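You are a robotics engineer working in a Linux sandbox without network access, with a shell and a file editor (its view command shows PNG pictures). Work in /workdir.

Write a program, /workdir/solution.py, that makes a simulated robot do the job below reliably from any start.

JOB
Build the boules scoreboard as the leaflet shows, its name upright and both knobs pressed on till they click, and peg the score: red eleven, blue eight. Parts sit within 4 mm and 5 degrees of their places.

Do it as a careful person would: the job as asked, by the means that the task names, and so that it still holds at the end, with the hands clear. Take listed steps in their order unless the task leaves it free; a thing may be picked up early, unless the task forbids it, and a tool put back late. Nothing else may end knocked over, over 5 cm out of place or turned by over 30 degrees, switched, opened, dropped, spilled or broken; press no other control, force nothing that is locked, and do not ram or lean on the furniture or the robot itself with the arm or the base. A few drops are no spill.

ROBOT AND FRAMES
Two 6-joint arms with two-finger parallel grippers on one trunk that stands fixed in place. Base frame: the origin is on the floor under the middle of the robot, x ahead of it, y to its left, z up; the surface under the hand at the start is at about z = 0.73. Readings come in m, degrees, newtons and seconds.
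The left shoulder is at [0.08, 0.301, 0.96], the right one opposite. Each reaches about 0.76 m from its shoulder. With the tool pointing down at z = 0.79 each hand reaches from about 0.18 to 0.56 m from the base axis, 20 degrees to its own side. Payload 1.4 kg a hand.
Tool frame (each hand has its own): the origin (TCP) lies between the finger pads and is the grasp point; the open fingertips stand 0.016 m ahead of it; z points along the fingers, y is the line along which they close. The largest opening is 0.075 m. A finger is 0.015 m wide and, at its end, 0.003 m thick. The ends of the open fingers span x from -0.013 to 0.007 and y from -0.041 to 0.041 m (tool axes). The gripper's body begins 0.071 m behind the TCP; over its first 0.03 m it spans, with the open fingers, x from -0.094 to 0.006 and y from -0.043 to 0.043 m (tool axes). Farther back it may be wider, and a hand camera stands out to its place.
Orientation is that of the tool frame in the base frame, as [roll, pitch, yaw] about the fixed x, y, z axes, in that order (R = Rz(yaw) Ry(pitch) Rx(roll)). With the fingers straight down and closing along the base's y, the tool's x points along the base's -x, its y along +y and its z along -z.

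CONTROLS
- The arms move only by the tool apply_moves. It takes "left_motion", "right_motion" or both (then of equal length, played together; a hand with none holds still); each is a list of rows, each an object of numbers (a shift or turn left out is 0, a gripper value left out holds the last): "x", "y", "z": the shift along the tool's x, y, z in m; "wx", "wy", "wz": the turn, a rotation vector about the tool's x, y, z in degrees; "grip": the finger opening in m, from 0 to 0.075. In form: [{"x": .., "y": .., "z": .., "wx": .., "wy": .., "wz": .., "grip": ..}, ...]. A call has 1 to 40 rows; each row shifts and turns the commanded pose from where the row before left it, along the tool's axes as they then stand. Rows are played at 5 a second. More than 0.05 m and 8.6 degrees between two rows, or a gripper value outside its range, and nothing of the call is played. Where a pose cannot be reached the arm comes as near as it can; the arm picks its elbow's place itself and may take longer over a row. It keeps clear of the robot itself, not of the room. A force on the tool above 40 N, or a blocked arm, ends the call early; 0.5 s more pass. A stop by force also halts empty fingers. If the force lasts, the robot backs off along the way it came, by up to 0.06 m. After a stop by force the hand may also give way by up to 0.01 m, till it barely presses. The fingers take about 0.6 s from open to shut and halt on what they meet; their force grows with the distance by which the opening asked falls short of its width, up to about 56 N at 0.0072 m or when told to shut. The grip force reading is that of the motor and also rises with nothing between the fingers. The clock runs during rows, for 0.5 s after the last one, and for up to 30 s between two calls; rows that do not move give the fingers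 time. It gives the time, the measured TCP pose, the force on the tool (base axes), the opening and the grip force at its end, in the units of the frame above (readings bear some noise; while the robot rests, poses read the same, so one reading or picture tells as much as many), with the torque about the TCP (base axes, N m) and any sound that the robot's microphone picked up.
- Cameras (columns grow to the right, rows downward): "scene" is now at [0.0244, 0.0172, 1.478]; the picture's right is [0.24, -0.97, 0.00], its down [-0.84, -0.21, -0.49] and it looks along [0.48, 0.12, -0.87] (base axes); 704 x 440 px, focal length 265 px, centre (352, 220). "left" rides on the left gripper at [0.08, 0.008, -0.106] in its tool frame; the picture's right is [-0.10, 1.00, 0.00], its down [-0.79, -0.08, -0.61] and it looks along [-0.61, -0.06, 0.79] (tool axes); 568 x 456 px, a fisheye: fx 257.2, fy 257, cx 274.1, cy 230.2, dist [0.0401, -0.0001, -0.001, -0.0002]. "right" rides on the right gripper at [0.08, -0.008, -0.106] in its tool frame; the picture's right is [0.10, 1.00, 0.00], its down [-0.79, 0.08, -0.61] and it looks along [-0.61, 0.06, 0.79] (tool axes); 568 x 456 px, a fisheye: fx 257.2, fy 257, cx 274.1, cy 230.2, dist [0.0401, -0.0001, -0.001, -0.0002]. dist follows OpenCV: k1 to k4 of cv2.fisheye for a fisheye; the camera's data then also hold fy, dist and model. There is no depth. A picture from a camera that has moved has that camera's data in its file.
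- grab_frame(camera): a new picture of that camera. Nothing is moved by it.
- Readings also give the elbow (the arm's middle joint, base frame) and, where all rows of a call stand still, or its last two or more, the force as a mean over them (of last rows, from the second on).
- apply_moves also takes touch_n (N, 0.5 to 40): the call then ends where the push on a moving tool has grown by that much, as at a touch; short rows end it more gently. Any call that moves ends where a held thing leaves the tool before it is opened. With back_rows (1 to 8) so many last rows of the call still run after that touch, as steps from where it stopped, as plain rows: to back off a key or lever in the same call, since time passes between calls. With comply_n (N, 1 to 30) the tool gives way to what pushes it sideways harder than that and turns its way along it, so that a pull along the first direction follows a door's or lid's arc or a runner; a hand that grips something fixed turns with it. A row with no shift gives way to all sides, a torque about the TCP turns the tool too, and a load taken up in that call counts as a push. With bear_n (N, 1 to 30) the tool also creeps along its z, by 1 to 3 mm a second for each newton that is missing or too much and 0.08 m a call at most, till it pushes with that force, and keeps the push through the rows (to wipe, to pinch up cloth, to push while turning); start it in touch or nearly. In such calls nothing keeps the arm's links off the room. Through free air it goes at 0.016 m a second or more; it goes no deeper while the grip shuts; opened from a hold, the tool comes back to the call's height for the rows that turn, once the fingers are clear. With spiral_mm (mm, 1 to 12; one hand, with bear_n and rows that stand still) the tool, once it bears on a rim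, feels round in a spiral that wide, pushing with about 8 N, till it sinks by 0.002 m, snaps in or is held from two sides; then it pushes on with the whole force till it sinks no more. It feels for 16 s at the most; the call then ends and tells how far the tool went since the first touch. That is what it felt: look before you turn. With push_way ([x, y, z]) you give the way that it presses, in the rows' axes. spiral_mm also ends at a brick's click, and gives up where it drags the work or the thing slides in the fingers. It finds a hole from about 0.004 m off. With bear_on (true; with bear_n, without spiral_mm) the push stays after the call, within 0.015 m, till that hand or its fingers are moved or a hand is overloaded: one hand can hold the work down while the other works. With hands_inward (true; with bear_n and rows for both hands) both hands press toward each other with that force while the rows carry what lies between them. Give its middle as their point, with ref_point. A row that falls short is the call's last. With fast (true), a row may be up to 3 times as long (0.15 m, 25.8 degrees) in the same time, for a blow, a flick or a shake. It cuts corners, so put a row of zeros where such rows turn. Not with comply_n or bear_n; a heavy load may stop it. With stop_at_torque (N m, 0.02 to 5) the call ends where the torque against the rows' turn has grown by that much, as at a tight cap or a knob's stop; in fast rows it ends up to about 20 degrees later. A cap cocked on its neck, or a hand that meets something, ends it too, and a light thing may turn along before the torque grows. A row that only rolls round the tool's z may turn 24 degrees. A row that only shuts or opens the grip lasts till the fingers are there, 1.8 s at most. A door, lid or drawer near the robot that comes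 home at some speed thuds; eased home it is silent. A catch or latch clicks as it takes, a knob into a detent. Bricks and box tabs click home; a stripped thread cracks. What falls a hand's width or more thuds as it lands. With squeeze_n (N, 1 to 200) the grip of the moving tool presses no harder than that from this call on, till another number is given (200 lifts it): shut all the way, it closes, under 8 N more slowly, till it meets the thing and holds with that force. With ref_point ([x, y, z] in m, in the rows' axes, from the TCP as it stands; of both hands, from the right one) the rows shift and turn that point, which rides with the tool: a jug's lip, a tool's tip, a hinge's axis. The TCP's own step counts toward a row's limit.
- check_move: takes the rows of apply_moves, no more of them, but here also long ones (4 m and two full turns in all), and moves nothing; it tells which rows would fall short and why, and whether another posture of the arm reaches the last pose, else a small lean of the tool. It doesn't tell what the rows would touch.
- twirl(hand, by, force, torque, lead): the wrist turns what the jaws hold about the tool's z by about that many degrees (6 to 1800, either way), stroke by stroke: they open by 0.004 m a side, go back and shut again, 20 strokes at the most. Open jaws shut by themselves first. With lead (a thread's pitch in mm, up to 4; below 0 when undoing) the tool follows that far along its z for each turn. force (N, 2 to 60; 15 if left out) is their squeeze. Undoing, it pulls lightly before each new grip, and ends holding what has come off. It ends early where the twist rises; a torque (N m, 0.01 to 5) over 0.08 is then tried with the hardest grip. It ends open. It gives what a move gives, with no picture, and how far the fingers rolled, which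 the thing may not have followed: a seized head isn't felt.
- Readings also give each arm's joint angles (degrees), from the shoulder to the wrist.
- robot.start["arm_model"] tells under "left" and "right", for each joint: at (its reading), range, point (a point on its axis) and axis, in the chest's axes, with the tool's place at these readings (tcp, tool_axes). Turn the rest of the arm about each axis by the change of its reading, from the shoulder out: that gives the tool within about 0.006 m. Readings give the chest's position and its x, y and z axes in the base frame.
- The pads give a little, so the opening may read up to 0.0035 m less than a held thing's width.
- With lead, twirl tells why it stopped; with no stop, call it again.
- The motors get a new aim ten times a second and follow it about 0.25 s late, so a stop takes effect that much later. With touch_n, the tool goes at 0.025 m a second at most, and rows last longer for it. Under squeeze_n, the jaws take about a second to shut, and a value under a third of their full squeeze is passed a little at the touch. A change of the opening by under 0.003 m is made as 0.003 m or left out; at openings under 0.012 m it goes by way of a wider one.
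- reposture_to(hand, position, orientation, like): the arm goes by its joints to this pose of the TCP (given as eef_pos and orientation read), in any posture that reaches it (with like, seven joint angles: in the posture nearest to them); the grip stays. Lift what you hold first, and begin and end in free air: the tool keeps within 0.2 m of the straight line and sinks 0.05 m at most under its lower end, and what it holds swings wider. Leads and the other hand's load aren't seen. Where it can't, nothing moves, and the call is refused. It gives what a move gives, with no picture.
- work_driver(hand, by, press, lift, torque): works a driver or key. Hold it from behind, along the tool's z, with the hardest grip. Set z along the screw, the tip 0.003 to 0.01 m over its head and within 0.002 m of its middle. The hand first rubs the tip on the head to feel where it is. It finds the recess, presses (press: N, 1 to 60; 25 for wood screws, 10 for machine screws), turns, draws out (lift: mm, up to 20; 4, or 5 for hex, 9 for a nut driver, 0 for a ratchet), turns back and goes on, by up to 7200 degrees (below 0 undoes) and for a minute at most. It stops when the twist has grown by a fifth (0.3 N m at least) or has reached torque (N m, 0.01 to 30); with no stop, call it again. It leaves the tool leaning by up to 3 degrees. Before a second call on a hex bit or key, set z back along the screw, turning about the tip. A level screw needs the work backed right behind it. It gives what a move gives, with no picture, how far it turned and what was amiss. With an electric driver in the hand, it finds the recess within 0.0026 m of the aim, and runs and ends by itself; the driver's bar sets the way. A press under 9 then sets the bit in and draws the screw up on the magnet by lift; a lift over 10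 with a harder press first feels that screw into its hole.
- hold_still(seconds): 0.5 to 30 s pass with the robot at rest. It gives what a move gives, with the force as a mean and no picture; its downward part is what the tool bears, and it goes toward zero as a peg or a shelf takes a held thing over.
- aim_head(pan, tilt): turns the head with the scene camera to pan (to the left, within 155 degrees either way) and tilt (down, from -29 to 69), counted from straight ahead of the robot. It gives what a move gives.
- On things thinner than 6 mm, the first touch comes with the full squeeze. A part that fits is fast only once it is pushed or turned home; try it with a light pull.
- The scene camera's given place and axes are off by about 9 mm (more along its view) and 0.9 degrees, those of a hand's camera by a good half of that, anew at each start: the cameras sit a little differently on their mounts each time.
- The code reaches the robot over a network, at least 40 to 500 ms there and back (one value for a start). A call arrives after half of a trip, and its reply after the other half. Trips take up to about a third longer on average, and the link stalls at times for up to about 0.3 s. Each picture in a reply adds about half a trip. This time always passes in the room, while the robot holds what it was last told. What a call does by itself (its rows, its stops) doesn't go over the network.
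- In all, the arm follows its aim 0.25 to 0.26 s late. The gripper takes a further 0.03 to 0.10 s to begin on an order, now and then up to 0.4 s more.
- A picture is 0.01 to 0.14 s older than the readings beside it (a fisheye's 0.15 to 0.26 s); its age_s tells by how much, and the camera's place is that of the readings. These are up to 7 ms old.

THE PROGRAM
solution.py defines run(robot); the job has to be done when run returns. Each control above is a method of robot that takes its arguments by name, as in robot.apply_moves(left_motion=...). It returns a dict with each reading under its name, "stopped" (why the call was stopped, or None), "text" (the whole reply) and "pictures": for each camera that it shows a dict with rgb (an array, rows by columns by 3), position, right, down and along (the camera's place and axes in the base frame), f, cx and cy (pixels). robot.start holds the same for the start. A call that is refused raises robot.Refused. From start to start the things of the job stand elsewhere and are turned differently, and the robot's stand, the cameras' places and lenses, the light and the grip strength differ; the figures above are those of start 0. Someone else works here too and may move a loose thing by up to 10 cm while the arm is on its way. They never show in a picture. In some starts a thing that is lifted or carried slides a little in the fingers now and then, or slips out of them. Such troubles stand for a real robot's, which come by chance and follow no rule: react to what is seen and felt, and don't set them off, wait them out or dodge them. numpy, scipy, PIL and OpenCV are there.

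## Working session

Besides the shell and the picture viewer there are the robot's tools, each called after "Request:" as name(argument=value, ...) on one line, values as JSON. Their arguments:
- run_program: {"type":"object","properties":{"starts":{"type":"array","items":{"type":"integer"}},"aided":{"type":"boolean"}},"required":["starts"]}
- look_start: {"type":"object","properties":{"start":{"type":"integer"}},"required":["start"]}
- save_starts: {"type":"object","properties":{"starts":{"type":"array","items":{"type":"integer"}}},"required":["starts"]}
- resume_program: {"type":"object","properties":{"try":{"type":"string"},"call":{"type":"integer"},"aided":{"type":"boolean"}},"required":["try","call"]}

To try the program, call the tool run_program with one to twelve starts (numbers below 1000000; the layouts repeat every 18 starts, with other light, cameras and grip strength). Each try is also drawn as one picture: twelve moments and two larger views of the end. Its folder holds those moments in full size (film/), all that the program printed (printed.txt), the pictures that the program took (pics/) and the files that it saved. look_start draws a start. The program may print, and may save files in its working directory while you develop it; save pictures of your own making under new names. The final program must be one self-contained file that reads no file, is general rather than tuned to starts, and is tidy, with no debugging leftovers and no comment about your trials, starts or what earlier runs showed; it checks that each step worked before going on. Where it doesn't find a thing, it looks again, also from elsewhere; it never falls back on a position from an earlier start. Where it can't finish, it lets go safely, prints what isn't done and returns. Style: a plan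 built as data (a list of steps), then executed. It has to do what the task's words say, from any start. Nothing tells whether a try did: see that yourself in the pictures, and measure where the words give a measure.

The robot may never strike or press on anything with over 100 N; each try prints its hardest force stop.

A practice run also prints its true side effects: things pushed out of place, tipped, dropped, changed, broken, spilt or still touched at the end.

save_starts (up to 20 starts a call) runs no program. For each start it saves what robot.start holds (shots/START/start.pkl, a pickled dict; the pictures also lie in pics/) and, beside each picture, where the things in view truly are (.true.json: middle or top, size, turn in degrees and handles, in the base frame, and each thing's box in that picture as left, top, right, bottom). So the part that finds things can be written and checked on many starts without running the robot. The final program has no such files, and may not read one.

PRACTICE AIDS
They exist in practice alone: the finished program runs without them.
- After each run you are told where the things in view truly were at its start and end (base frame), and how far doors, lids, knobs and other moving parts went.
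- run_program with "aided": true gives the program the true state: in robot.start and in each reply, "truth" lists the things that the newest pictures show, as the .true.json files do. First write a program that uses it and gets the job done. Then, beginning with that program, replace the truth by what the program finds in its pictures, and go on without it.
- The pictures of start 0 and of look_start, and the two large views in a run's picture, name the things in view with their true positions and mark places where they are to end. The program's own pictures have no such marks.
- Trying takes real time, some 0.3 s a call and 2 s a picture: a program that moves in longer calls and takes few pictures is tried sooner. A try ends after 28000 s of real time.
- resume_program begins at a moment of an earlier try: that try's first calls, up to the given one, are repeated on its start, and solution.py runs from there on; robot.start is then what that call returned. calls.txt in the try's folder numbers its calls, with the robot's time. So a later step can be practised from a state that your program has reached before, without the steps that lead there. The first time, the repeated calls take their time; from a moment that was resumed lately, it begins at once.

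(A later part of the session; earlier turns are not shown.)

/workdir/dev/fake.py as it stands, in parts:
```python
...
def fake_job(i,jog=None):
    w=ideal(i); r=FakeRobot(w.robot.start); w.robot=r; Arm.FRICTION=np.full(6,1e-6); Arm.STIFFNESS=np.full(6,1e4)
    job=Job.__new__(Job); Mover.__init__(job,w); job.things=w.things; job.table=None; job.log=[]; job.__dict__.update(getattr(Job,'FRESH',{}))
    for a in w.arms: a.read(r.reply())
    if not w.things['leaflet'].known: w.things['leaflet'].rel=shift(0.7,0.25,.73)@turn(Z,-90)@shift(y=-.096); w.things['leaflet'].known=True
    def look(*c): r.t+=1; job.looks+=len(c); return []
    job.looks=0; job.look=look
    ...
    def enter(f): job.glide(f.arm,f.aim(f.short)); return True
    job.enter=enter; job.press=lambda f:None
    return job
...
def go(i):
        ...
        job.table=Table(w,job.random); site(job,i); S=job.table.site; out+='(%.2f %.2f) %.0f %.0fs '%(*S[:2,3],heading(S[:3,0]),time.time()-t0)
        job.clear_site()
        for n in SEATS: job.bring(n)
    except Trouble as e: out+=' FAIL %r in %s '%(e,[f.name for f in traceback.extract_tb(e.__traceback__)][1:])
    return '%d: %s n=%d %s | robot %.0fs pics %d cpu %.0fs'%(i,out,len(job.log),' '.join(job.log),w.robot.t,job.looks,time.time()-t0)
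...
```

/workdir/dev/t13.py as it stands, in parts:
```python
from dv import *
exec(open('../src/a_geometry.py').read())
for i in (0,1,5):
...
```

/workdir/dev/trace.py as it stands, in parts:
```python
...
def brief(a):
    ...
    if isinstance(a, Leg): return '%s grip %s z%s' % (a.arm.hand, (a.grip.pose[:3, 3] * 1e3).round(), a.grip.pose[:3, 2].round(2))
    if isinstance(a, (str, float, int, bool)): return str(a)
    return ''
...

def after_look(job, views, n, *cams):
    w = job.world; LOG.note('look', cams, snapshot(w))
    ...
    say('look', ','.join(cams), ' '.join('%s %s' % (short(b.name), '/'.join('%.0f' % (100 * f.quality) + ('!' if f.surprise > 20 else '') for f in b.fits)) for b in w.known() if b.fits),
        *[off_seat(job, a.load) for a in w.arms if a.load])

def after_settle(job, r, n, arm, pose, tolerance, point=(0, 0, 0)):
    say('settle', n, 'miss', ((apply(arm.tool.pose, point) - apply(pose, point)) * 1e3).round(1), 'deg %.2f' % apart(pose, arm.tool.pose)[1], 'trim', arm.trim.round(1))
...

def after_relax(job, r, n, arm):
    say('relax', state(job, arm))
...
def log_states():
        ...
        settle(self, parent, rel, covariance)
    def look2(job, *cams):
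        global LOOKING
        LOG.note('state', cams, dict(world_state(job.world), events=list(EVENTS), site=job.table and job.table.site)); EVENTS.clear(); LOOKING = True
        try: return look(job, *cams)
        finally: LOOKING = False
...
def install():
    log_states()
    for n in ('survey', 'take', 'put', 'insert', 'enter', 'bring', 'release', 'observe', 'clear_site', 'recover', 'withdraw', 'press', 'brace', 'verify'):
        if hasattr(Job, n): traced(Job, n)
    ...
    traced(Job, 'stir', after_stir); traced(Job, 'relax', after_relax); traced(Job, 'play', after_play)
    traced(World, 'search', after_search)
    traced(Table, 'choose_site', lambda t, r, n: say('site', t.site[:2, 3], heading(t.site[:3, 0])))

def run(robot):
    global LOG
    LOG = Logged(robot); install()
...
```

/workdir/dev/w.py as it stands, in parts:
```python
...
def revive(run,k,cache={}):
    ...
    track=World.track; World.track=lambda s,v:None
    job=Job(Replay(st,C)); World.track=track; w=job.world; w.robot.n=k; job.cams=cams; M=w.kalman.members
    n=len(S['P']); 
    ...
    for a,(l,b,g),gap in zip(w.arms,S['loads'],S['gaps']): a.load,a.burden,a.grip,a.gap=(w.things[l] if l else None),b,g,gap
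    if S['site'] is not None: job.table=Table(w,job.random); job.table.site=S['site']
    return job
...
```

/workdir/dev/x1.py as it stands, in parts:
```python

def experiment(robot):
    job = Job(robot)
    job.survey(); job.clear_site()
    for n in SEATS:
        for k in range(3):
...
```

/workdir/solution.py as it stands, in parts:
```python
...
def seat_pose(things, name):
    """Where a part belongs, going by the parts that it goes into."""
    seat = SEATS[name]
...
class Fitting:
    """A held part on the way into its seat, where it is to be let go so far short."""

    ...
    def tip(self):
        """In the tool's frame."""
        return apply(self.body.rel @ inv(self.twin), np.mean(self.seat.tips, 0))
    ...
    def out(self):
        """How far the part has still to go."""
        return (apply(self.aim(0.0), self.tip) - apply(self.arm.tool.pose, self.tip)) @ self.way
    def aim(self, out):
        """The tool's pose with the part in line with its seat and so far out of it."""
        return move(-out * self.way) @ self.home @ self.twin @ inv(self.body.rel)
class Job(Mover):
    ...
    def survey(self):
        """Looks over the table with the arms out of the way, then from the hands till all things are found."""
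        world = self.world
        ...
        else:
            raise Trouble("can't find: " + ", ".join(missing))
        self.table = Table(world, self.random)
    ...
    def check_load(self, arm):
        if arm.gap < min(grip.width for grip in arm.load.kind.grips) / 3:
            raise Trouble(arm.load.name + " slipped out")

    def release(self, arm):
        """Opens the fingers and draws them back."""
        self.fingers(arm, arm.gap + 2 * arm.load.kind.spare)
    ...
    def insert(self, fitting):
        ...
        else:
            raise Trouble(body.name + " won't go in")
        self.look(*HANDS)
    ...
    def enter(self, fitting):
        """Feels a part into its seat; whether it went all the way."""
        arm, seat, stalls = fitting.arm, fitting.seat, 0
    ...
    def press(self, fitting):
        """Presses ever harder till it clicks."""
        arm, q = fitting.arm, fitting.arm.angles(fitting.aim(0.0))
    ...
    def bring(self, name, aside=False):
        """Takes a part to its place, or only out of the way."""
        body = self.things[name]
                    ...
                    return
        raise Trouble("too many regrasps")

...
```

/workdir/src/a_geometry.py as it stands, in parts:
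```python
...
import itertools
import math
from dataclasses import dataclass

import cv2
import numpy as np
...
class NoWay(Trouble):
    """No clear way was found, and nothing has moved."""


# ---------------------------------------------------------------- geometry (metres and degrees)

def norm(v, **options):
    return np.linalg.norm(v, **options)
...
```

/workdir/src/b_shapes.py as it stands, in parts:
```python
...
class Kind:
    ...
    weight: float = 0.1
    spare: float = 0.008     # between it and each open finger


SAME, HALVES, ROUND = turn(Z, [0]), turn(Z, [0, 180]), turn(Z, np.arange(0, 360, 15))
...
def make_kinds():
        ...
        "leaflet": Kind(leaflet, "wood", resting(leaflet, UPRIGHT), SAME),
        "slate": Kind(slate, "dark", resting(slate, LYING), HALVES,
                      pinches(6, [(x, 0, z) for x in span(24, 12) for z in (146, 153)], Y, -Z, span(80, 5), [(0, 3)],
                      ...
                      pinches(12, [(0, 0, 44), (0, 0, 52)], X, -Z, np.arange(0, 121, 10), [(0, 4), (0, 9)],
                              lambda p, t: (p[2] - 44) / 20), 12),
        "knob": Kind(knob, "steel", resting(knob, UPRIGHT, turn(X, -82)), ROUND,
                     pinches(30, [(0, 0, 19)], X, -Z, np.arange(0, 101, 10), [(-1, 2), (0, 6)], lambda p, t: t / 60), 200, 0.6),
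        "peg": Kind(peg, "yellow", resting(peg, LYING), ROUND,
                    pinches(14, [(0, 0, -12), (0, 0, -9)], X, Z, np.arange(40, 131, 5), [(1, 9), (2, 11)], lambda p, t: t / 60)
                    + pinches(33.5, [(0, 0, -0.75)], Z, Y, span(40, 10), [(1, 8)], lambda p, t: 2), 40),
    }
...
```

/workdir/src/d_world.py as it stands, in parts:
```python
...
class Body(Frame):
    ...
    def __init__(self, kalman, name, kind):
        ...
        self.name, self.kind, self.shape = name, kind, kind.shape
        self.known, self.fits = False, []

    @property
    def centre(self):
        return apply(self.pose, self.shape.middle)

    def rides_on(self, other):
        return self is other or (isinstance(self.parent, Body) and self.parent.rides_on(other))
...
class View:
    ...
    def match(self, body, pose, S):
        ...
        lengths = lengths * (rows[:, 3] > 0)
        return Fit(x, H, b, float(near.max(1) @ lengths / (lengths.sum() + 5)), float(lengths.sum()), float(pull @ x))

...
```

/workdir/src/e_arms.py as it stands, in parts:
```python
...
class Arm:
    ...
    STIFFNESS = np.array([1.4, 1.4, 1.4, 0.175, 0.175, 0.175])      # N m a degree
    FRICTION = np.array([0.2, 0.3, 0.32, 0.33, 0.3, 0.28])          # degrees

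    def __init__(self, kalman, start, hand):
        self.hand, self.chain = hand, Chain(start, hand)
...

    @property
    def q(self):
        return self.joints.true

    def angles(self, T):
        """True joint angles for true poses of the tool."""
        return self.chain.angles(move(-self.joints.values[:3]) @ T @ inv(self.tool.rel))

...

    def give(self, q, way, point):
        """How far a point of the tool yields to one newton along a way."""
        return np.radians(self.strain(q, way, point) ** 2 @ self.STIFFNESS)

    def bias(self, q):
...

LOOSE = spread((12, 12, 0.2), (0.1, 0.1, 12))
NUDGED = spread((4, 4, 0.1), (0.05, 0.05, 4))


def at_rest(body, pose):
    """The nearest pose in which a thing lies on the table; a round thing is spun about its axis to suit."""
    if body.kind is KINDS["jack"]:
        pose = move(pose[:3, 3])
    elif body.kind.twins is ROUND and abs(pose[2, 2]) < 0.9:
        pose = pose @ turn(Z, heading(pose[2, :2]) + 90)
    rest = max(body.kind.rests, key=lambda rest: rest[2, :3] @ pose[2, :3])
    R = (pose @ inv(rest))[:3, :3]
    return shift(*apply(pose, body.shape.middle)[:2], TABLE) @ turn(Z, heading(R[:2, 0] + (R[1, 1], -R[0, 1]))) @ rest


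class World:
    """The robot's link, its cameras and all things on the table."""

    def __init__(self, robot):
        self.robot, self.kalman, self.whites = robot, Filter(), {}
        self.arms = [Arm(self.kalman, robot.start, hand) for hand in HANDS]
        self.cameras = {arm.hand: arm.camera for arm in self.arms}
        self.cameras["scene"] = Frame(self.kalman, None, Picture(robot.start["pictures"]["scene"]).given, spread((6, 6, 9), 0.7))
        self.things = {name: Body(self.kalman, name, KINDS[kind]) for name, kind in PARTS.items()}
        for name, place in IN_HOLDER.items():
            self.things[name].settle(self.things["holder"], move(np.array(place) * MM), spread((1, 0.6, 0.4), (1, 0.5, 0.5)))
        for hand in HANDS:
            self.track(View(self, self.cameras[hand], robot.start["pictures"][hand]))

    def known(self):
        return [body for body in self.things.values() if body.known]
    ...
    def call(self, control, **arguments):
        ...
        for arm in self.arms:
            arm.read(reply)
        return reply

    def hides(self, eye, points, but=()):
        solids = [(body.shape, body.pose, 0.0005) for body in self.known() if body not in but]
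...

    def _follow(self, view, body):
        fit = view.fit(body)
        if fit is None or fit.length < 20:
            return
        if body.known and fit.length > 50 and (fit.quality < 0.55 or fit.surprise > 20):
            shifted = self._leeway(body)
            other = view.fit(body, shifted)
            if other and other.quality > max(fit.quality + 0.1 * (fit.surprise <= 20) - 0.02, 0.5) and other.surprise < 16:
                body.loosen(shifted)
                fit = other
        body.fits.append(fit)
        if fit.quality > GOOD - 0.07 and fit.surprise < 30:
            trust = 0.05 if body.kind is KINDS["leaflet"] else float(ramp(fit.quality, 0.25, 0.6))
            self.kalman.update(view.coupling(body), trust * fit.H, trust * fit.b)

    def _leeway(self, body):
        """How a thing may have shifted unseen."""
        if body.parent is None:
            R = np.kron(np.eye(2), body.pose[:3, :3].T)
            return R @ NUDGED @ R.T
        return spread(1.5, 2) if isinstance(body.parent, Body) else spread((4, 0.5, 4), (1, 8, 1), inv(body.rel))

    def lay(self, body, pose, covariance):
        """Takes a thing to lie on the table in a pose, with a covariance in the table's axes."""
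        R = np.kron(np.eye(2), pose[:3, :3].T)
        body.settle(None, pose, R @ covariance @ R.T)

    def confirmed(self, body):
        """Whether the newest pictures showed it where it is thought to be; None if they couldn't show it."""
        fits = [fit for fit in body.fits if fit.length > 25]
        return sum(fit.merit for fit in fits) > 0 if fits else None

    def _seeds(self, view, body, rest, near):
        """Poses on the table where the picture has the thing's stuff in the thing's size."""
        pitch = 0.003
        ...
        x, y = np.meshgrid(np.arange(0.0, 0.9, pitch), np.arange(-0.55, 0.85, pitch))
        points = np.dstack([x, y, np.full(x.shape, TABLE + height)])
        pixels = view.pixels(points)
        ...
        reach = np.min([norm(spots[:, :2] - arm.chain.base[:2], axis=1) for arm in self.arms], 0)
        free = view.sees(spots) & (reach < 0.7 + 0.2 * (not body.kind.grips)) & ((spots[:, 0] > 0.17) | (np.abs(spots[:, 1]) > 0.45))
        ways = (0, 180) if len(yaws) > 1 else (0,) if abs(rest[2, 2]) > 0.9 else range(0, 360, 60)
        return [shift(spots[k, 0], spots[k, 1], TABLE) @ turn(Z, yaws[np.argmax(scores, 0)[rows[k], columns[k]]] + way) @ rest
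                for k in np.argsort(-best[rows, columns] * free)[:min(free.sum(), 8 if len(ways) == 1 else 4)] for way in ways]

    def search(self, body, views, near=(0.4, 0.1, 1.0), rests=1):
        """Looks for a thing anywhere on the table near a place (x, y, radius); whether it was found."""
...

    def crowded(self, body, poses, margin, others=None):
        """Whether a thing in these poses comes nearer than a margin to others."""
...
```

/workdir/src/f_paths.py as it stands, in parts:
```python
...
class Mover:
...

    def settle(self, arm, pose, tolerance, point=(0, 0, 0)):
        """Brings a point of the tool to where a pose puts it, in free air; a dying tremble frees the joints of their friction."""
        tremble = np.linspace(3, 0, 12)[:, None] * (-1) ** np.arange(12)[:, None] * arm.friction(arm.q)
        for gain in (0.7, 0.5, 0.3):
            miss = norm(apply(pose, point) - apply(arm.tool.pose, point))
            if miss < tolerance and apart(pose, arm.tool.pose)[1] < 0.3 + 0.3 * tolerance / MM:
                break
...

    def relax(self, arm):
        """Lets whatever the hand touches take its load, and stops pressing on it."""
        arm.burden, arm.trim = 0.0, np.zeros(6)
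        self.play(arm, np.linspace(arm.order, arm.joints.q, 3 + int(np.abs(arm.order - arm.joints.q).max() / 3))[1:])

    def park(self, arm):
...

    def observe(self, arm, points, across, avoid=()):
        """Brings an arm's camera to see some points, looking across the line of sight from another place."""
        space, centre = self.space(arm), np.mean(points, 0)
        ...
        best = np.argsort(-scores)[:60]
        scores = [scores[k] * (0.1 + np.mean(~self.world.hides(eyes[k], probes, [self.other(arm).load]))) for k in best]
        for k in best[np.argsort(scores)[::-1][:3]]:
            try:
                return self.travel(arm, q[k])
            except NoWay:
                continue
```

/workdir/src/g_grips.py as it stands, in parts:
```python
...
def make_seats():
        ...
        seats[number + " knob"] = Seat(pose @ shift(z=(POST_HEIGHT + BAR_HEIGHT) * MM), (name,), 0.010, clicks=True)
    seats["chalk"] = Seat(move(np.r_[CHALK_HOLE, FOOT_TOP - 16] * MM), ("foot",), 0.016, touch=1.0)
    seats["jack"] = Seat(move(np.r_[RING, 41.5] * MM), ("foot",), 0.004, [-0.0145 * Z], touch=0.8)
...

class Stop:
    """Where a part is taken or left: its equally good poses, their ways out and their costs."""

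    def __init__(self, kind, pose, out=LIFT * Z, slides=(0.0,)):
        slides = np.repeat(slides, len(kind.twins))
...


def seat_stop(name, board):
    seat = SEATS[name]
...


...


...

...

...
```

```bash
cd /workdir; cp -r src /tmp/src_013; python - <<'EOF'
import re
def sub(f,a,b,n=1):
    s=open(f).read(); assert s.count(a)>=1,(f,a); assert n==0 or s.count(a)==n,(f,a,s.count(a)); open(f,'w').write(s.replace(a,b))
f='src/a_geometry.py'
sub(f,'''    """No clear way was found, and nothing has moved."""
''','''    """No clear way was found, and nothing has moved."""


class NoGrip(Trouble):
    """No grip takes a part where it has to go."""
''')
sub(f,"import math\nfrom dataclasses import dataclass\n","import math\nfrom collections import Counter\nfrom dataclasses import dataclass\n")
f='src/b_shapes.py'
sub(f,'''    spare: float = 0.008     # between it and each open finger
''','''    spare: float = 0.008     # between it and each open finger
    contrast: float = 1.0    # how well its edges show
''')
sub(f,'''lambda p, t: (p[2] - 44) / 20), 12),''','''lambda p, t: (p[2] - 44) / 20), 35, contrast=0.8),''')
sub(f,'''lambda p, t: t / 60), 200, 0.6),''','''lambda p, t: t / 60),
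                     200, 0.6, contrast=0.72),''')
sub(f,'''"peg": Kind(peg, "yellow", resting(peg, LYING), ROUND,''','''"peg": Kind(peg, "yellow", resting(peg, LYING, UPRIGHT), ROUND,''')
sub(f,'''lambda p, t: 2), 40),''','''lambda p, t: 2), 40, contrast=0.87),''')
sub(f,'''resting(slate, LYING), HALVES''','''resting(slate, LYING, UPRIGHT), HALVES''')
f='src/d_world.py'
sub(f,'''        self.known, self.fits = False, []
''','''        self.known, self.fits = False, []
        self.tumbled = False     # whether it may lie in any way, and on the foot too
        self.failures = []       # the arms and grips that it didn't work with
''')
sub(f,'''        return Fit(x, H, b, float(near.max(1) @ lengths / (lengths.sum() + 5)), float(lengths.sum()), float(pull @ x))''',
'''        quality = near.max(1) @ lengths / (lengths.sum() + 5) / body.kind.contrast
        return Fit(x, H, b, float(quality), float(lengths.sum()), float(pull @ x))''')
f='src/e_arms.py'
sub(f,'''    def give(self, q, way, point):
        """How far a point of the tool yields to one newton along a way."""
        return np.radians(self.strain(q, way, point) ** 2 @ self.STIFFNESS)
''','''    def strength(self, q):
        """The newtons with which the tool can press down before the elbow or the wrist counts as blocked."""
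        _, elbow, end, wrist, tool = self.chain.links(q)
        levers = [np.abs(np.cross(tool[..., :3, 3] - T[..., :3, 3], T[..., :3, axis])[..., 2]) + 1e-3
                  for T, axis in ((elbow, 1), (end, 1), (wrist, 2))]
        return (self.MOST_LEAD * self.STIFFNESS[2:5] / np.stack(levers, -1)).min(-1)
''')
sub(f,'''    FRICTION = np.array([0.2, 0.3, 0.32, 0.33, 0.3, 0.28])          # degrees
''','''    FRICTION = np.array([0.2, 0.3, 0.32, 0.33, 0.3, 0.28])          # degrees
    MOST_LEAD = np.array([7.3, 12.2, 12.2])
''')
s=open(f).read()
a=s.index('LOOSE = spread'); b=s.index('class World:')
s=s[:a]+'''LOOSE = spread((12, 12, 0.2), (0.1, 0.1, 12))
NUDGED = spread((4, 4, 0.1), (0.05, 0.05, 4))
LAID = spread((2, 2, 0.2), (0.1, 0.1, 2))
LEVELS = TABLE + np.array([0, FOOT_TOP * MM])


def at_rest(body, pose):
    """The nearest pose in which a thing lies still; a round thing is spun about its axis to suit."""
    if body.kind is KINDS["jack"]:
        pose = move(pose[:3, 3])
    elif body.kind.twins is ROUND and abs(pose[2, 2]) < 0.9:
        pose = pose @ turn(Z, heading(pose[2, :2]) + 90)
    rest = max(body.kind.rests, key=lambda rest: rest[2, :3] @ pose[2, :3])
    R, middle = (pose @ inv(rest))[:3, :3], apply(pose, body.shape.middle)
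    level = min(LEVELS[:1 + body.tumbled], key=lambda level: abs(level + apply(rest, body.shape.middle)[2] - middle[2]))
    return shift(*middle[:2], level) @ turn(Z, heading(R[:2, 0] + (R[1, 1], -R[0, 1]))) @ rest


def on_table(pose, covariance):
    """A covariance in the table's axes, in those of a pose."""
    R = np.kron(np.eye(2), pose[:3, :3].T)
    return R @ covariance @ R.T


def in_pads(grip, mm, degrees):
    """The covariance of a held thing that slides and swivels between the pads by about so much."""
    return adjoint(grip) @ spread((mm, 0.15 * mm, mm), (0.15 * degrees, degrees, 0.15 * degrees)) @ adjoint(grip).T


'''+s[b:]
a=s.index('    def _follow('); b=s.index('    def _seeds(')
s=s[:a]+'''    def _follow(self, view, body):
        fit = view.fit(body)
        if fit is None or fit.length < 20:
            return
        for shifted in self._leeways(body):
            if fit.length > 50 and (fit.quality < 0.55 or fit.surprise > 20):
                other = view.fit(body, shifted)
                if other and other.quality > max(fit.quality + 0.1 * (fit.surprise <= 20) - 0.02, 0.5) and other.surprise < 16:
                    body.loosen(shifted)
                    fit = other
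        body.fits.append(fit)
        if fit.quality > GOOD - 0.07 and fit.surprise < 30:
            trust = 0.05 if body.kind is KINDS["leaflet"] else float(ramp(fit.quality, 0.25, 0.6))
            self.kalman.update(view.coupling(body), trust * fit.H, trust * fit.b)

    def _leeways(self, body):
        """Ever wider ways in which a thing may have shifted unseen."""
        if not body.known:
            return []
        if body.parent is None:
            return [on_table(body.pose, NUDGED)]
        if isinstance(body.parent, Body):
            return [spread(1.5, 2)]
        return [in_pads(inv(body.rel), 4 * scale, 7 * scale) for scale in ([1] if body.kind is KINDS["knob"] else [1, 2.5])]

    def lay(self, body, pose, covariance):
        """Takes a thing to lie loose in a pose, with a covariance in the table's axes."""
        body.settle(None, pose, on_table(pose, covariance))

    def merit(self, body):
        """Above 0 where the newest pictures showed it where it is thought to be, and 0 if they couldn't show it."""
        return sum(fit.merit for fit in body.fits if fit.length > 25)

'''+s[b:]
a=s.index('    def search('); b=s.index('    def crowded(')
s=s[:a]+'''    def best_guess(self, body, views, guesses, loose=False):
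        """The pose that the pictures speak for most, or None; each guess has a view, a pose and a covariance."""
        family, found = self.family(body), []
        before = body.parent, body.rel, [member.known for member in family]
        body.parent = None
        for member in family:
            member.known = True
        for view, pose, covariance in guesses:
            body.rel = pose
            fit = view.match(body, pose, covariance)
            if fit and fit.quality > GOOD - 0.07:
                body.rel = pose @ twist(fit.shift)
                if not (loose and self.crowded(body, body.rel, -0.004)):
                    fits = [other.match(member, member.pose, spread(1.5, 1)) for other in views for member in family]
                    found.append((sum(fit.merit for fit in fits if fit), body.rel))
        body.parent, body.rel = before[:2]
        for member, known in zip(family, before[2]):
            member.known = known
        merit, pose = max(found, key=lambda pair: pair[0], default=(0, None))
        return pose if merit > 0.05 * (norm(np.ptp(body.shape.blocks[0], axis=0)) / MM) ** 0.65 else None

    def adopt(self, body, views):
        """Follows a thing that was found anew."""
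        for member in self.family(body):
            member.known, member.fits = True, []
        for member, view in itertools.product(self.family(body), views):
            self._follow(view, member)

    def search(self, body, views, near=(0.4, 0.1, 1.0)):
        """Looks for a thing lying loose near a place (x, y, radius); whether it was found."""
        size = norm(np.ptp(body.shape.blocks[0], axis=0))
        wide = spread((5, 5, 0.2), (0.1, 0.1, 20)) if size < 0.06 else LOOSE
        rests = body.kind.rests if body.tumbled else body.kind.rests[:1]
        levels = LEVELS[:1 + (body.tumbled and size < 0.08)]
        guesses = [(view, pose, on_table(pose, wide)) for view, rest, level in itertools.product(views, rests, levels)
                   for pose in self._seeds(view, body, rest, level, near)]
        pose = self.best_guess(body, views, guesses, loose=True)
        if pose is not None:
            self.lay(body, pose, LOOSE if size > 0.2 else spread((8, 8, 0.2), (0.5, 0.5, 10)))
            self.adopt(body, views)
        return pose is not None

    def spot(self, body, views, parent, poses, covariance):
        """Looks for a thing in some poses on another; whether it was found."""
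        pose = self.best_guess(body, views, [(view, pose, covariance) for view in views for pose in poses])
        if pose is not None:
            body.settle(parent, inv(parent.pose) @ pose, covariance)
            self.adopt(body, views)
        return pose is not None

'''+s[b:]
open(f,'w').write(s)
sub(f,'''    def _seeds(self, view, body, rest, near):
        """Poses on the table where the picture has the thing's stuff in the thing's size."""''','''    def _seeds(self, view, body, rest, level, near):
        """Poses on a level where the picture has the thing's stuff in the thing's size."""''')
sub(f,"np.full(x.shape, TABLE + height)","np.full(x.shape, level + height)")
sub(f,'''        free = view.sees(spots) & (reach''','''        borne = (np.abs(apply(inv(self.things["foot"].pose), spots)[:, :2]) < (0.112, 0.054)).all(1) | (level == TABLE)
        free = borne & view.sees(spots, self.family(body)) & (reach''')
sub(f,"spots[k, 1], TABLE) @","spots[k, 1], level) @")
sub(f,"        self.robot, self.kalman, self.whites = robot, Filter(), {}\n","        self.robot, self.kalman, self.whites, self.clicks = robot, Filter(), {}, 0\n")
sub(f,'''            arm.read(reply)
        return reply
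''','''            arm.read(reply)
        self.clicks += any(word in str(reply.get("heard")) for word in ("snap", "click"))
        return reply
''')
f='src/f_paths.py'
sub(f,'''    def settle(self, arm, pose, tolerance, point=(0, 0, 0)):
        """Brings a point of the tool to where a pose puts it, in free air; a dying tremble frees the joints of their friction."""''',
'''    def settle(self, arm, pose, tolerance, way, point=(0, 0, 0)):
        """Lines a point of the tool up with a pose along a way, in free air; a dying tremble frees the joints of their friction."""''')
sub(f,'''            miss = norm(apply(pose, point) - apply(arm.tool.pose, point))
            if miss < tolerance and''','''            miss = apply(pose, point) - apply(arm.tool.pose, point)
            if norm(miss - 0.6 * (miss @ way) * way) < tolerance and''')
sub(f,'''    def relax(self, arm):
        """Lets whatever the hand touches take its load, and stops pressing on it."""
        arm.burden, arm.trim = 0.0, np.zeros(6)
        self.play(arm, np.linspace(arm.order, arm.joints.q, 3 + int(np.abs(arm.order - arm.joints.q).max() / 3))[1:])
''','''    def relax(self, arm, force=0 * Z):
        """Lets whatever the hand touches take its load, and presses on it with no more than a force."""
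        arm.burden = 0.0
        order = arm.joints.q + arm.trim + arm.strain(arm.q, force, np.zeros(3))
        self.play(arm, np.linspace(arm.order, order, 3 + int(np.abs(arm.order - order).max() / 3))[1:])
''')
EOF
grep -n "confirmed\|\.seek(" src/*.py
```

```text
src/h_job.py:59:            if body.parent is None and self.world.confirmed(body) is False:
src/h_job.py:60:                self.world.seek(body, views)
```

```bash
cd /workdir; python - <<'EOF'
def sub(f,a,b,n=1):
    s=open(f).read(); assert s.count(a)>=1,(f,a); assert n==0 or s.count(a)==n,(f,a,s.count(a)); open(f,'w').write(s.replace(a,b))
f='src/d_world.py'
sub(f,'''    def rides_on(self, other):''','''    @property
    def seated(self):
        return isinstance(self.parent, Body) and self.parent.name != "holder"

    def rides_on(self, other):''')
f='src/e_arms.py'
sub(f,'''    def angles(self, T):
        """True joint''','''    @property
    def hold(self):
        """The tool's pose on its load; a foot that has drooped in the fingers comes level again as it is set down."""
        return self.grip if self.load.kind is KINDS["foot"] else inv(self.load.rel)

    def angles(self, T):
        """True joint''')
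f='src/g_grips.py'
sub(f,"FOOT_TOP - 16] * MM), (\"foot\",), 0.016, touch=1.0)","FOOT_TOP - 18] * MM), (\"foot\",), 0.018, touch=1.0)")
s=open(f).read()
a=s.index('class Stop:')
s=s[:a]+'''class Stop:
    """Where a part is taken or left: its equally good poses, their ways out, and whether it is pressed there."""

    def __init__(self, kind, pose, out=LIFT * Z, slides=(0.0,), pressed=False):
        slides = np.repeat(slides, len(kind.twins))
        self.twins = np.resize(kind.twins, (len(slides), 4, 4))
        self.poses = move(slides[:, None] * unit(out)) @ pose @ self.twins
        self.outs, self.slides, self.pressed = out - slides[:, None] * unit(out), slides, pressed
        self.things = None       # what stands round it, where that isn't what stands there now


def seat_stop(name, pose, slides=None):
    seat = SEATS[name]
    return Stop(KINDS[PARTS[name]], pose, -pose[:3, :3] @ seat.way * (seat.depth + 0.02), slides or seat.slides, seat.clicks)


@dataclass
class Leg:
    """One carry of a part: the grip is on the part turned by twin; it ends in one of a stop's poses."""
    arm: Arm
    grip: Grip
    twin: np.ndarray
    stop: Stop
    choice: int


class Transfer:
    """Finds the arm and grip that take a part to its goal, by way of free spots on the table where need be.

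    Costs are kept in rows with a column for each arm and grip. Reserve keeps the joints so many more degrees off their limits.
    """

    def __init__(self, arms, body, things, reserve=0.0):
        self.arms, self.body, self.things = arms, body, [thing for thing in things if thing is not body]
        self.holder = next((arm for arm in arms if arm.load is body), None)
        grips = list(body.kind.grips) + ([Grip(self.holder.hold, self.holder.gap, 0.0)] if self.holder else [])
        self.columns, self.grips = list(itertools.product(arms, grips)), np.array([grip.pose for grip in grips])
        self.gap = min(max(grip.width for grip in grips) + 2 * body.kind.spare, OPEN)
        self.spheres = hand_spheres(self.gap)
        bulky = self.spheres[self.spheres[:, 3] > 0.018]
        fits = distances(apply(self.grips, bulky[:, :3]), bulky[:, 3], blocks_of([(body.shape, np.eye(4))])) > 0.003
        self.fixed = np.tile([grip.cost if fit else np.inf for grip, fit in zip(grips, fits)], 2)
        self.shy = sum(np.concatenate([2 * (arm is failed) * ramp(apart(pose, self.grips)[1], 45, 0) for arm in arms])
                       for failed, pose in body.failures)
        # Limits are eased for a part in the hand, which never sits quite as it was planned.
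        self.reserve, self.ease = (-2.0, 0.002) if self.holder else (reserve, 0.0)
        if self.holder:
            self.fixed[[len(grips) - 1, -1]] = np.inf

    def costs(self, stop, exact=True, wanted=None):
        """The cost of each column at a stop, and its best pose; only exact ones heed what is in the way."""
        tools, rows = stop.poses[:, None] @ self.grips, []
        outs = np.broadcast_to(stop.outs[:, None], tools[..., :3, 3].shape)
        lowest = (tools[..., 2, :3] @ self.spheres[:, :3].T - self.spheres[:, 3]).min(-1) + tools[..., 2, 3]
        checks = [(0, 0), (0, 1), (1, 0), (0, 0.2), (0.4, 0), (0, 0.5)]
        for arm, some in zip(self.arms, np.ones((2, 1), bool) if wanted is None else wanted.reshape(2, -1)):
            live = (tools[..., 2, 2] < 0.35) & (lowest > TABLE - 0.0005 - self.ease) & some
            cost, space = np.zeros(live.shape), Space(arm, self.gap, stop.things or self.things)
            for back, out in checks if exact else checks[:2]:
                q = arm.angles(move(out * outs[live]) @ tools[live] @ shift(z=-back * STANDOFF))
                slack = arm.chain.slack(q) - self.reserve
                here = np.where(slack > 4, 2 * ramp(slack, 22, 4) + np.abs(q[:, 4] - 90) / 60 + np.abs(q[:, 5]) / 200, np.inf)
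                k = np.isfinite(here)
                if stop.pressed and not back + out:
                    here[k] += 12 * ramp(arm.strength(q[k]), 28, 12)
                if exact and k.any():
                    gaps, freedom = space.gaps(q[k], tips_down=True), space.freedom(q[k]) - 0.001 * self.reserve
                    clear = (gaps > 0.001 - self.ease) & (freedom > 0)
                    here[k] += np.where(clear, 2 * ramp(gaps, 0.012, 0) + ramp(freedom, 0.015, 0), np.inf)
                cost[live] = np.maximum(cost[live], here)
                live &= np.isfinite(cost)
            rows.append(np.where(live, cost + stop.slides[:, None] / 0.012, np.inf))
        return np.hstack(rows).min(0), np.hstack(rows).argmin(0)

    def source(self):
        """The cost of having the part in each column's grip, and the twin to take."""
        body = self.body
        if self.holder:
            held = [arm is self.holder and grip is self.columns[-1][1] for arm, grip in self.columns]
            return np.where(held, 0, np.inf), np.zeros(len(held), int)
        costs, twins = self.costs(seat_stop(body.name, body.pose, [0.0]) if body.seated else Stop(body.kind, body.pose))
        return costs + self.fixed + self.shy, twins

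    def outlook(self, rough):
        """About the cost of having the part in each column's grip, after regrasps at spots with these rough costs."""
        held = self.source()[0]
        for _ in range(2 if len(rough) else 0):
            held = np.minimum(held, (rough + (rough + held).min(1, keepdims=True)).min(0) + self.fixed + REGRASP)
        return held

    def plan(self, goal, spots, direct=True):
        """The next leg of the way; spots gives the free spots when they are needed."""
        (start, twins), (end, choices) = self.source(), self.costs(goal)
        stops, tables = [goal], [(end + self.shy, choices)]
        column, best = int(np.argmin(start + tables[0][0])), 0
        if not direct or (start + tables[0][0])[column] > REGRASP + 4:
            stops += spots()
            tables += [self.costs(stop, exact=False) for stop in stops[1:]]
            column, best = self._detour(start, stops, tables, direct)
        return Leg(*self.columns[column], self.body.kind.twins[twins[column]], stops[best], tables[best][1][column])

    def anywhere(self, spots):
        """The easiest leg to one of some spots."""
        start, twins = self.source()
        rough = [(start + self.costs(stop, False, np.isfinite(start))[0]).min() for stop in spots]
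        for k in np.argsort(rough)[:60]:
            end, choices = self.costs(spots[k], True, np.isfinite(start))
            column = int(np.argmin(start + end))
            if np.isfinite((start + end)[column]):
                return Leg(*self.columns[column], self.body.kind.twins[twins[column]], spots[k], choices[column])
        raise NoGrip("no grip moves the " + self.body.name)

    def _detour(self, start, stops, tables, direct):
        """The first column and stop of the cheapest way with up to three regrasps; stops get exact when they are chosen."""
        exact = {0}
        while True:
            C = np.array([table[0] for table in tables])
            levels = [np.r_[0, np.full(len(C) - 1, np.inf)]]
            for _ in range(3):
                onward = (C + levels[-1][:, None]).min(0)
                levels.append(np.r_[0, (C[1:] + onward + self.fixed).min(1) + REGRASP])
            entry, chain = start, []
            for level in levels[::-1]:
                totals = C + level[:, None] + entry
                totals[0] += 0 if direct or chain else np.inf
                stop, column = np.unravel_index(np.argmin(totals), totals.shape)
                if np.isinf(totals[stop, column]):
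                    raise NoGrip("no grip takes the " + self.body.name + " to its place")
                chain.append((int(column), int(stop)))
                entry = C[stop] + self.fixed
                if stop == 0:
                    break
            rough = {stop for _, stop in chain} - exact
            if not rough:
                return chain[0]
            for stop in rough:
                tables[stop] = self.costs(stops[stop])
            exact |= rough


@dataclass(eq=False)
class Ghost:
    """A shape where a thing is going to be."""
    shape: Shape
    pose: np.ndarray


WORK_ROOM = Shape().box((-150, -95, 0), (150, 110, 220))


class Table:
    """The stretch of table that the things stand on, and the board's site on it."""

    def __init__(self, world, random):
        self.world, self.random, self.site = world, random, None
        points = [apply(thing.pose, corners(*block))[:, :2] for thing in world.known() for block in thing.shape.blocks]
        self.bounds = ConvexHull(np.vstack(points)).equations

    def carries(self, body, poses):
        points = apply(poses, corners(*body.shape.blocks[0]))[..., :2]
        return (points @ self.bounds[:, :2].T + self.bounds[:, 2]).max((-1, -2)) < 0.02

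    def fixtures(self):
        return [thing for thing in self.world.known() if not thing.kind.grips or thing.parent is self.world.things["holder"]]

    def loose(self):
        """The parts that lie on the table, but for the foot."""
        return [body for body in self.world.known() if body.kind.grips and body.parent is None and body.name != "foot"]

    def standing(self, name, site):
        """What will stand round a part when its turn has come."""
        before = list(SEATS)[:list(SEATS).index(name)]
        return ([thing for thing in self.fixtures() if thing.name not in before + [name]]
                + [Ghost(KINDS[PARTS[other]].shape, site @ SEATS[other].pose) for other in before])

    def in_the_way(self, body, sites):
        """Whether a loose thing lies where the board is to be built; those that go in first may lie closer."""
        spheres = body.shape.spheres()
        centres = apply(inv(sites) @ body.pose, spheres[:, :3])
        shape, margin = (KINDS["foot"].shape, 0.025) if "post" in body.name else (WORK_ROOM, 0.0)
        return distances(centres, spheres[:, 3], blocks_of([(shape, np.eye(4))])) < margin

    def spots(self, body, count=240, things=None):
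        """Free places to lay a part down in; the slate can't be taken up from the table."""
        if body.name == "slate":
            return []
        uniform = self.random.uniform
        poses = shift(uniform(0.1, 0.65, 6000), uniform(-0.5, 0.7, 6000), TABLE) @ turn(Z, uniform(0, 360, 6000)) @ body.kind.rests[0]
        poses = poses[self.carries(body, poses)]
        others = [thing for thing in self.world.known() if thing is not body] if things is None else things
        if self.site is not None and body.name != "foot":
            others = others + [Ghost(KINDS["foot"].shape if "post" in body.name else WORK_ROOM, self.site)]
        return [Stop(body.kind, pose) for pose in poses[~self.world.crowded(body, poses, 0.035, others)][:count]]

    def choose_site(self):
        """Where all parts go in most easily, and the fewest have to be moved; the foot's own place is the first site."""
        things, fixtures = self.world.things, self.fixtures()
        x, y, yaw = grid(np.arange(0.34, 0.54, 0.02), np.arange(-0.2, 0.55, 0.025), np.arange(-150, 10, 10))
        sites = shift(x, y, TABLE) @ turn(Z, yaw)
        sites = sites[self.carries(things["foot"], sites) & ~self.world.crowded(things["foot"], sites, 0.04, fixtures)]
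        sites = np.concatenate([[at_rest(things["foot"], things["foot"].pose)], sites])
        moving = REGRASP * (sum(self.in_the_way(body, sites) for body in self.loose()) + (np.arange(len(sites)) > 0))
        transfers = {name: Transfer(self.world.arms, things[name], fixtures, 3.0) for name in SEATS}
        rough = {name: np.array([transfers[name].costs(stop, False)[0] for stop in self.spots(things[name], 60, fixtures)]) for name in SEATS}
        outlooks = {name: transfers[name].outlook(rough[name]) for name in SEATS}

        def cost(name, site, exact):
            transfer, outlook = transfers[name], outlooks[name]
            transfer.things = self.standing(name, site)
            if exact and not (things[name] in self.loose() and self.in_the_way(things[name], site)):
                outlook = transfer.outlook(rough[name])
            goal = seat_stop(name, site @ SEATS[name].pose)
            return min((transfer.costs(goal, exact, np.isfinite(outlook))[0] + outlook).min(), 60)

        totals, order = moving, ["slate", "red post", "blue post", "foot"]
        for names, keep in ((order[:1], 500), (order[1:], 200), ([name for name in SEATS if name not in order], 200)):
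            totals = totals + [sum(cost(name, site, False) for name in names) for site in sites]
            best = np.argsort(totals)[:keep]
            sites, totals, moving = sites[best], totals[best], moving[best]
        # What a site turns out to cost more than was thought, its neighbours will too.
        exact, least = np.zeros(len(sites), bool), totals[0]
        while not exact[np.argmin(totals)] and (exact.sum() < 12 or totals[exact].min() > least + 45) and exact.sum() < 40:
            k = np.argmin(totals)
            distance, degrees = apart(sites, sites[k])
            more = moving[k] + sum(cost(name, sites[k], True) for name in SEATS) - totals[k]
            totals = totals + min(more, 25) * np.exp(-(distance / 0.04) ** 2 - (degrees / 20) ** 2) * ~exact
            totals[k] += max(more - 25, 0)
            exact[k] = True
        self.site = sites[np.argmin(np.where(exact, totals, np.inf))]
'''
open(f,'w').write(s)
EOF
cat > src/h_job.py <<'EOF'


# ---------------------------------------------------------------- the job

def seat_pose(things, name):
    """Where a part belongs, going by the parts that it goes into."""
    seat = SEATS[name]
    poses = [things[base].pose @ inv(SEATS[base].pose) @ seat.pose for base in seat.bases]
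    if len(poses) == 1:
        return poses[0]
    left, right = (apply(pose, tip + seat.depth * Z) for pose, tip in zip(poses, seat.tips))
    x, z = unit(right - left), unit(sum(poses)[:3, 2])
    return frame([x, np.cross(z, x), z], (left + right) / 2 - seat.depth * z)


def nearest_twin(body, pose):
    """The turn that takes a pose nearest to a part's own."""
    return body.kind.twins[np.argmin(apart(pose @ body.kind.twins, body.pose)[1])]


def misfit(things, body):
    """How far a part is out of its seat, and how far off its line."""
    seat, home = SEATS[body.name], seat_pose(things, body.name)
    tip, way = np.mean(seat.tips, 0), np.array(seat.way)
    offset = apply(inv(home) @ body.pose @ inv(nearest_twin(body, home)), tip) - tip
    return -offset @ way, norm(np.cross(offset, way))


def engaged(things, body):
    """Whether a part is at least a little way into its seat."""
    if body.name == "foot":
        return False
    out, aside = misfit(things, body)
    return -0.02 < out < SEATS[body.name].depth - 0.001 and aside < 0.008


class Fitting:
    """A held part on the way into its seat, where it is to be let go so far short."""

    def __init__(self, things, arm, twin, short):
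        self.things, self.arm, self.twin, self.short = things, arm, twin, short
        self.body, self.seat = arm.load, SEATS[arm.load.name]
        if engaged(things, self.body):
            self.twin = nearest_twin(self.body, self.home)

    @property
    def home(self):
        return seat_pose(self.things, self.body.name)

    @property
    def way(self):
        return self.home[:3, :3] @ self.seat.way

    @property
    def tip(self):
        """In the tool's frame."""
        return apply(self.body.rel @ inv(self.twin), np.mean(self.seat.tips, 0))

    @property
    def out(self):
        """How far the part has still to go."""
        return (apply(self.aim(0.0), self.tip) - apply(self.arm.tool.pose, self.tip)) @ self.way

    def aim(self, out):
        """The tool's pose with the part in line with its seat and so far out of it."""
        return move(-out * self.way) @ self.home @ self.twin @ inv(self.body.rel)


class Job(Mover):
    """What the plan's steps do, and how they are checked."""

    def __init__(self, world):
        super().__init__(world)
        self.things, self.table = world.things, None
        self.placed, self.doubted, self.inspected = set(), set(), False

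    # ------------------------------------------------------------ checks

    def has_site(self):
        return self.table is not None

    def knows_all(self):
        return all(body.known for body in self.things.values())

    def has_room(self):
        return any(arm.load for arm in self.world.arms) or not self.obstacles()

    def is_placed(self, name):
        if name != "foot":
            return name in self.placed
        distance, degrees = apart(self.things[name].pose, self.table.site)
        return self.things[name].parent is None and distance < 0.02 and degrees < 8

    def is_inspected(self):
        return self.inspected

    def obstacles(self):
        """Loose parts on the board's site, but for the one whose turn it is."""
        turns = [name for name in SEATS if not self.is_placed(name)]
        return [body for body in self.table.loose() if [body.name] != turns[:1] and self.table.in_the_way(body, self.table.site)]

    # ------------------------------------------------------------ finding things

    def look(self, *cameras, target=None):
        """New pictures; loose things that aren't where they were are sought in them, the target most readily."""
        world, views = self.world, self.world.look(*cameras)
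        for body in world.known():
            if body.parent is None and sum(map(world.merit, world.family(body))) < (0 if target and target.rides_on(body) else -1.2):
                world.search(body, views, (*body.centre[:2], 0.16))
        if any(body.seated for body in world.known()):
            self.table.site = self.things["foot"].pose
        return views

    def survey(self):
        """Looks over the table with the arms out of the way, then from the hands till all things are found."""
        world = self.world
        for arm in world.arms:
            self.travel(arm, arm.polar(-arm.chain.side * heading(arm.tool.pose[:3, 3] - arm.chain.base), 0.2, 0.99, 10))
            self.park(arm)
        for k, outwards in enumerate([(), (35, 5), (-5, -30), (70, 35), (-35, 5), (15, -15)]):
            for arm, outward in zip(world.arms, outwards):
                self.travel(arm, arm.polar(outward, 0.28, 1.02, self.random.uniform(25, 31), 20 * (-1) ** k))
            views = self.look(*HANDS) if outwards else self.look("scene")
            for name, body in self.things.items():
                if not body.known and name not in IN_HOLDER:
                    world.search(body, views)
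            if k >= 2 and self.knows_all():
                self.table = Table(world, self.random)
                return self.table.choose_site()
        raise Trouble("can't find: " + ", ".join(name for name, body in self.things.items() if not body.known))

    def lose(self, body, tumbled=True):
        body.tumbled |= tumbled
        for member in self.world.family(body):
            member.known = False
            self.placed.discard(member.name)

    def find(self):
        """Looks for a lost thing where it was last, and then farther and farther from there."""
        body = next(body for body in self.things.values() if not body.known)
        last = np.r_[body.centre[:2], TABLE]
        x, y = grid((0.3, 0.52), np.arange(-0.4, 0.7, 0.2))
        places = [body.centre, last] + sorted(np.c_[x, y, np.full(len(x), TABLE)], key=lambda place: norm(place - last))
        for k, place in enumerate(places):
            across, wide = place + self.random.normal(size=3), np.outer((-1, 1), (0.04 if k == 0 else 0.12) * Y)
            for arm in self.world.arms:
                if not arm.load and not self.observe(arm, place + wide, across):
                    self.park(arm)
                across = arm.camera.pose[:3, 3]
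            if self.recognise(body, self.look(*HANDS, "scene")):
                return
        raise Trouble("can't find the " + body.name)

    def recognise(self, body, views):
        """Whether the pictures show a lost thing in the holder, in its seat or lying loose."""
        world, holder = self.world, self.things["holder"]
        if body.name in IN_HOLDER:
            pose = holder.pose @ move(np.array(IN_HOLDER[body.name]) * MM)
            if apart(pose, body.pose)[0] < 0.25 and world.spot(body, views, holder, [pose], spread(1.5, 2)):
                return True
        bases = SEATS[body.name].bases if body.name in SEATS else ()
        if bases and all(map(self.is_placed, bases)) and misfit(self.things, body)[1] < 0.04 and self.spot_seated(body, views):
            return True
        return world.search(body, views)

    def spot_seated(self, body, views):
        """Whether the pictures show a part in its seat, however deep."""
        seat, home = SEATS[body.name], seat_pose(self.things, body.name)
        poses = [home @ move(-out * np.array(seat.way)) for out in np.arange(0, min(seat.depth, 0.06), 0.006)]
        return self.world.spot(body, views, self.things[seat.bases[0]], poses, spread((0.6, 0.6, 3), 1))

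    # ------------------------------------------------------------ taking and leaving

    def take(self, body, leg):
        """Takes a part up, or only grips it if it is in its seat; where it has been moved, nothing is taken."""
        arm, planned, lifts = leg.arm, body.pose @ leg.twin, not body.seated
        opening = leg.grip.width + 2 * body.kind.spare
        self.park(self.other(arm))
        self.fingers(arm, opening)
        self.travel(arm, arm.angles(planned @ leg.grip.pose @ shift(z=-STANDOFF)))
        for back, tolerance in ((0.028, 0.004), (0.018, 0.0015)):
            self.look(arm.hand, target=body)
            self.check_place(body)
            pose = body.pose @ inv(nearest_twin(body, planned))
            distance, degrees = apart(pose, planned)
            if distance > 0.02 or degrees > 12:
                return
            tool = pose @ leg.grip.pose
            self.settle(arm, tool @ shift(z=-back), tolerance, tool[:3, 2])
        self.doubted.discard(body)
        self.approach(arm, tool, 0.0013)
        self.fingers(arm, 0.0, squeeze_n=body.kind.squeeze)
        if not -0.005 < arm.gap - leg.grip.width < 0.003:
            self.fingers(arm, max(opening, arm.gap + 0.008))
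            self.lose(body)
            self.glide(arm, arm.tool.pose @ shift(z=-STANDOFF))
            raise Trouble("missed the " + body.name)
        # The pads centre the thing and square it up.
        held = leg.grip.pose @ twist(untwist(inv(tool) @ arm.tool.pose) * (1, 0, 1, 0, 1, 0))
        body.settle(arm.tool, inv(held), in_pads(held, 1.5, 2) + spread(0.3, 0.8))
        arm.load, arm.burden, arm.grip = body, body.kind.weight, held
        if lifts:
            self.approach(arm, shift(z=LIFT) @ arm.tool.pose, 0.007)
        self.look_at_load(arm, arm.hand)

    def check_place(self, body):
        """A part that doesn't show where it is thought to be is sought from elsewhere before the fingers go there."""
        if self.world.merit(body) < 0 and body not in self.doubted:
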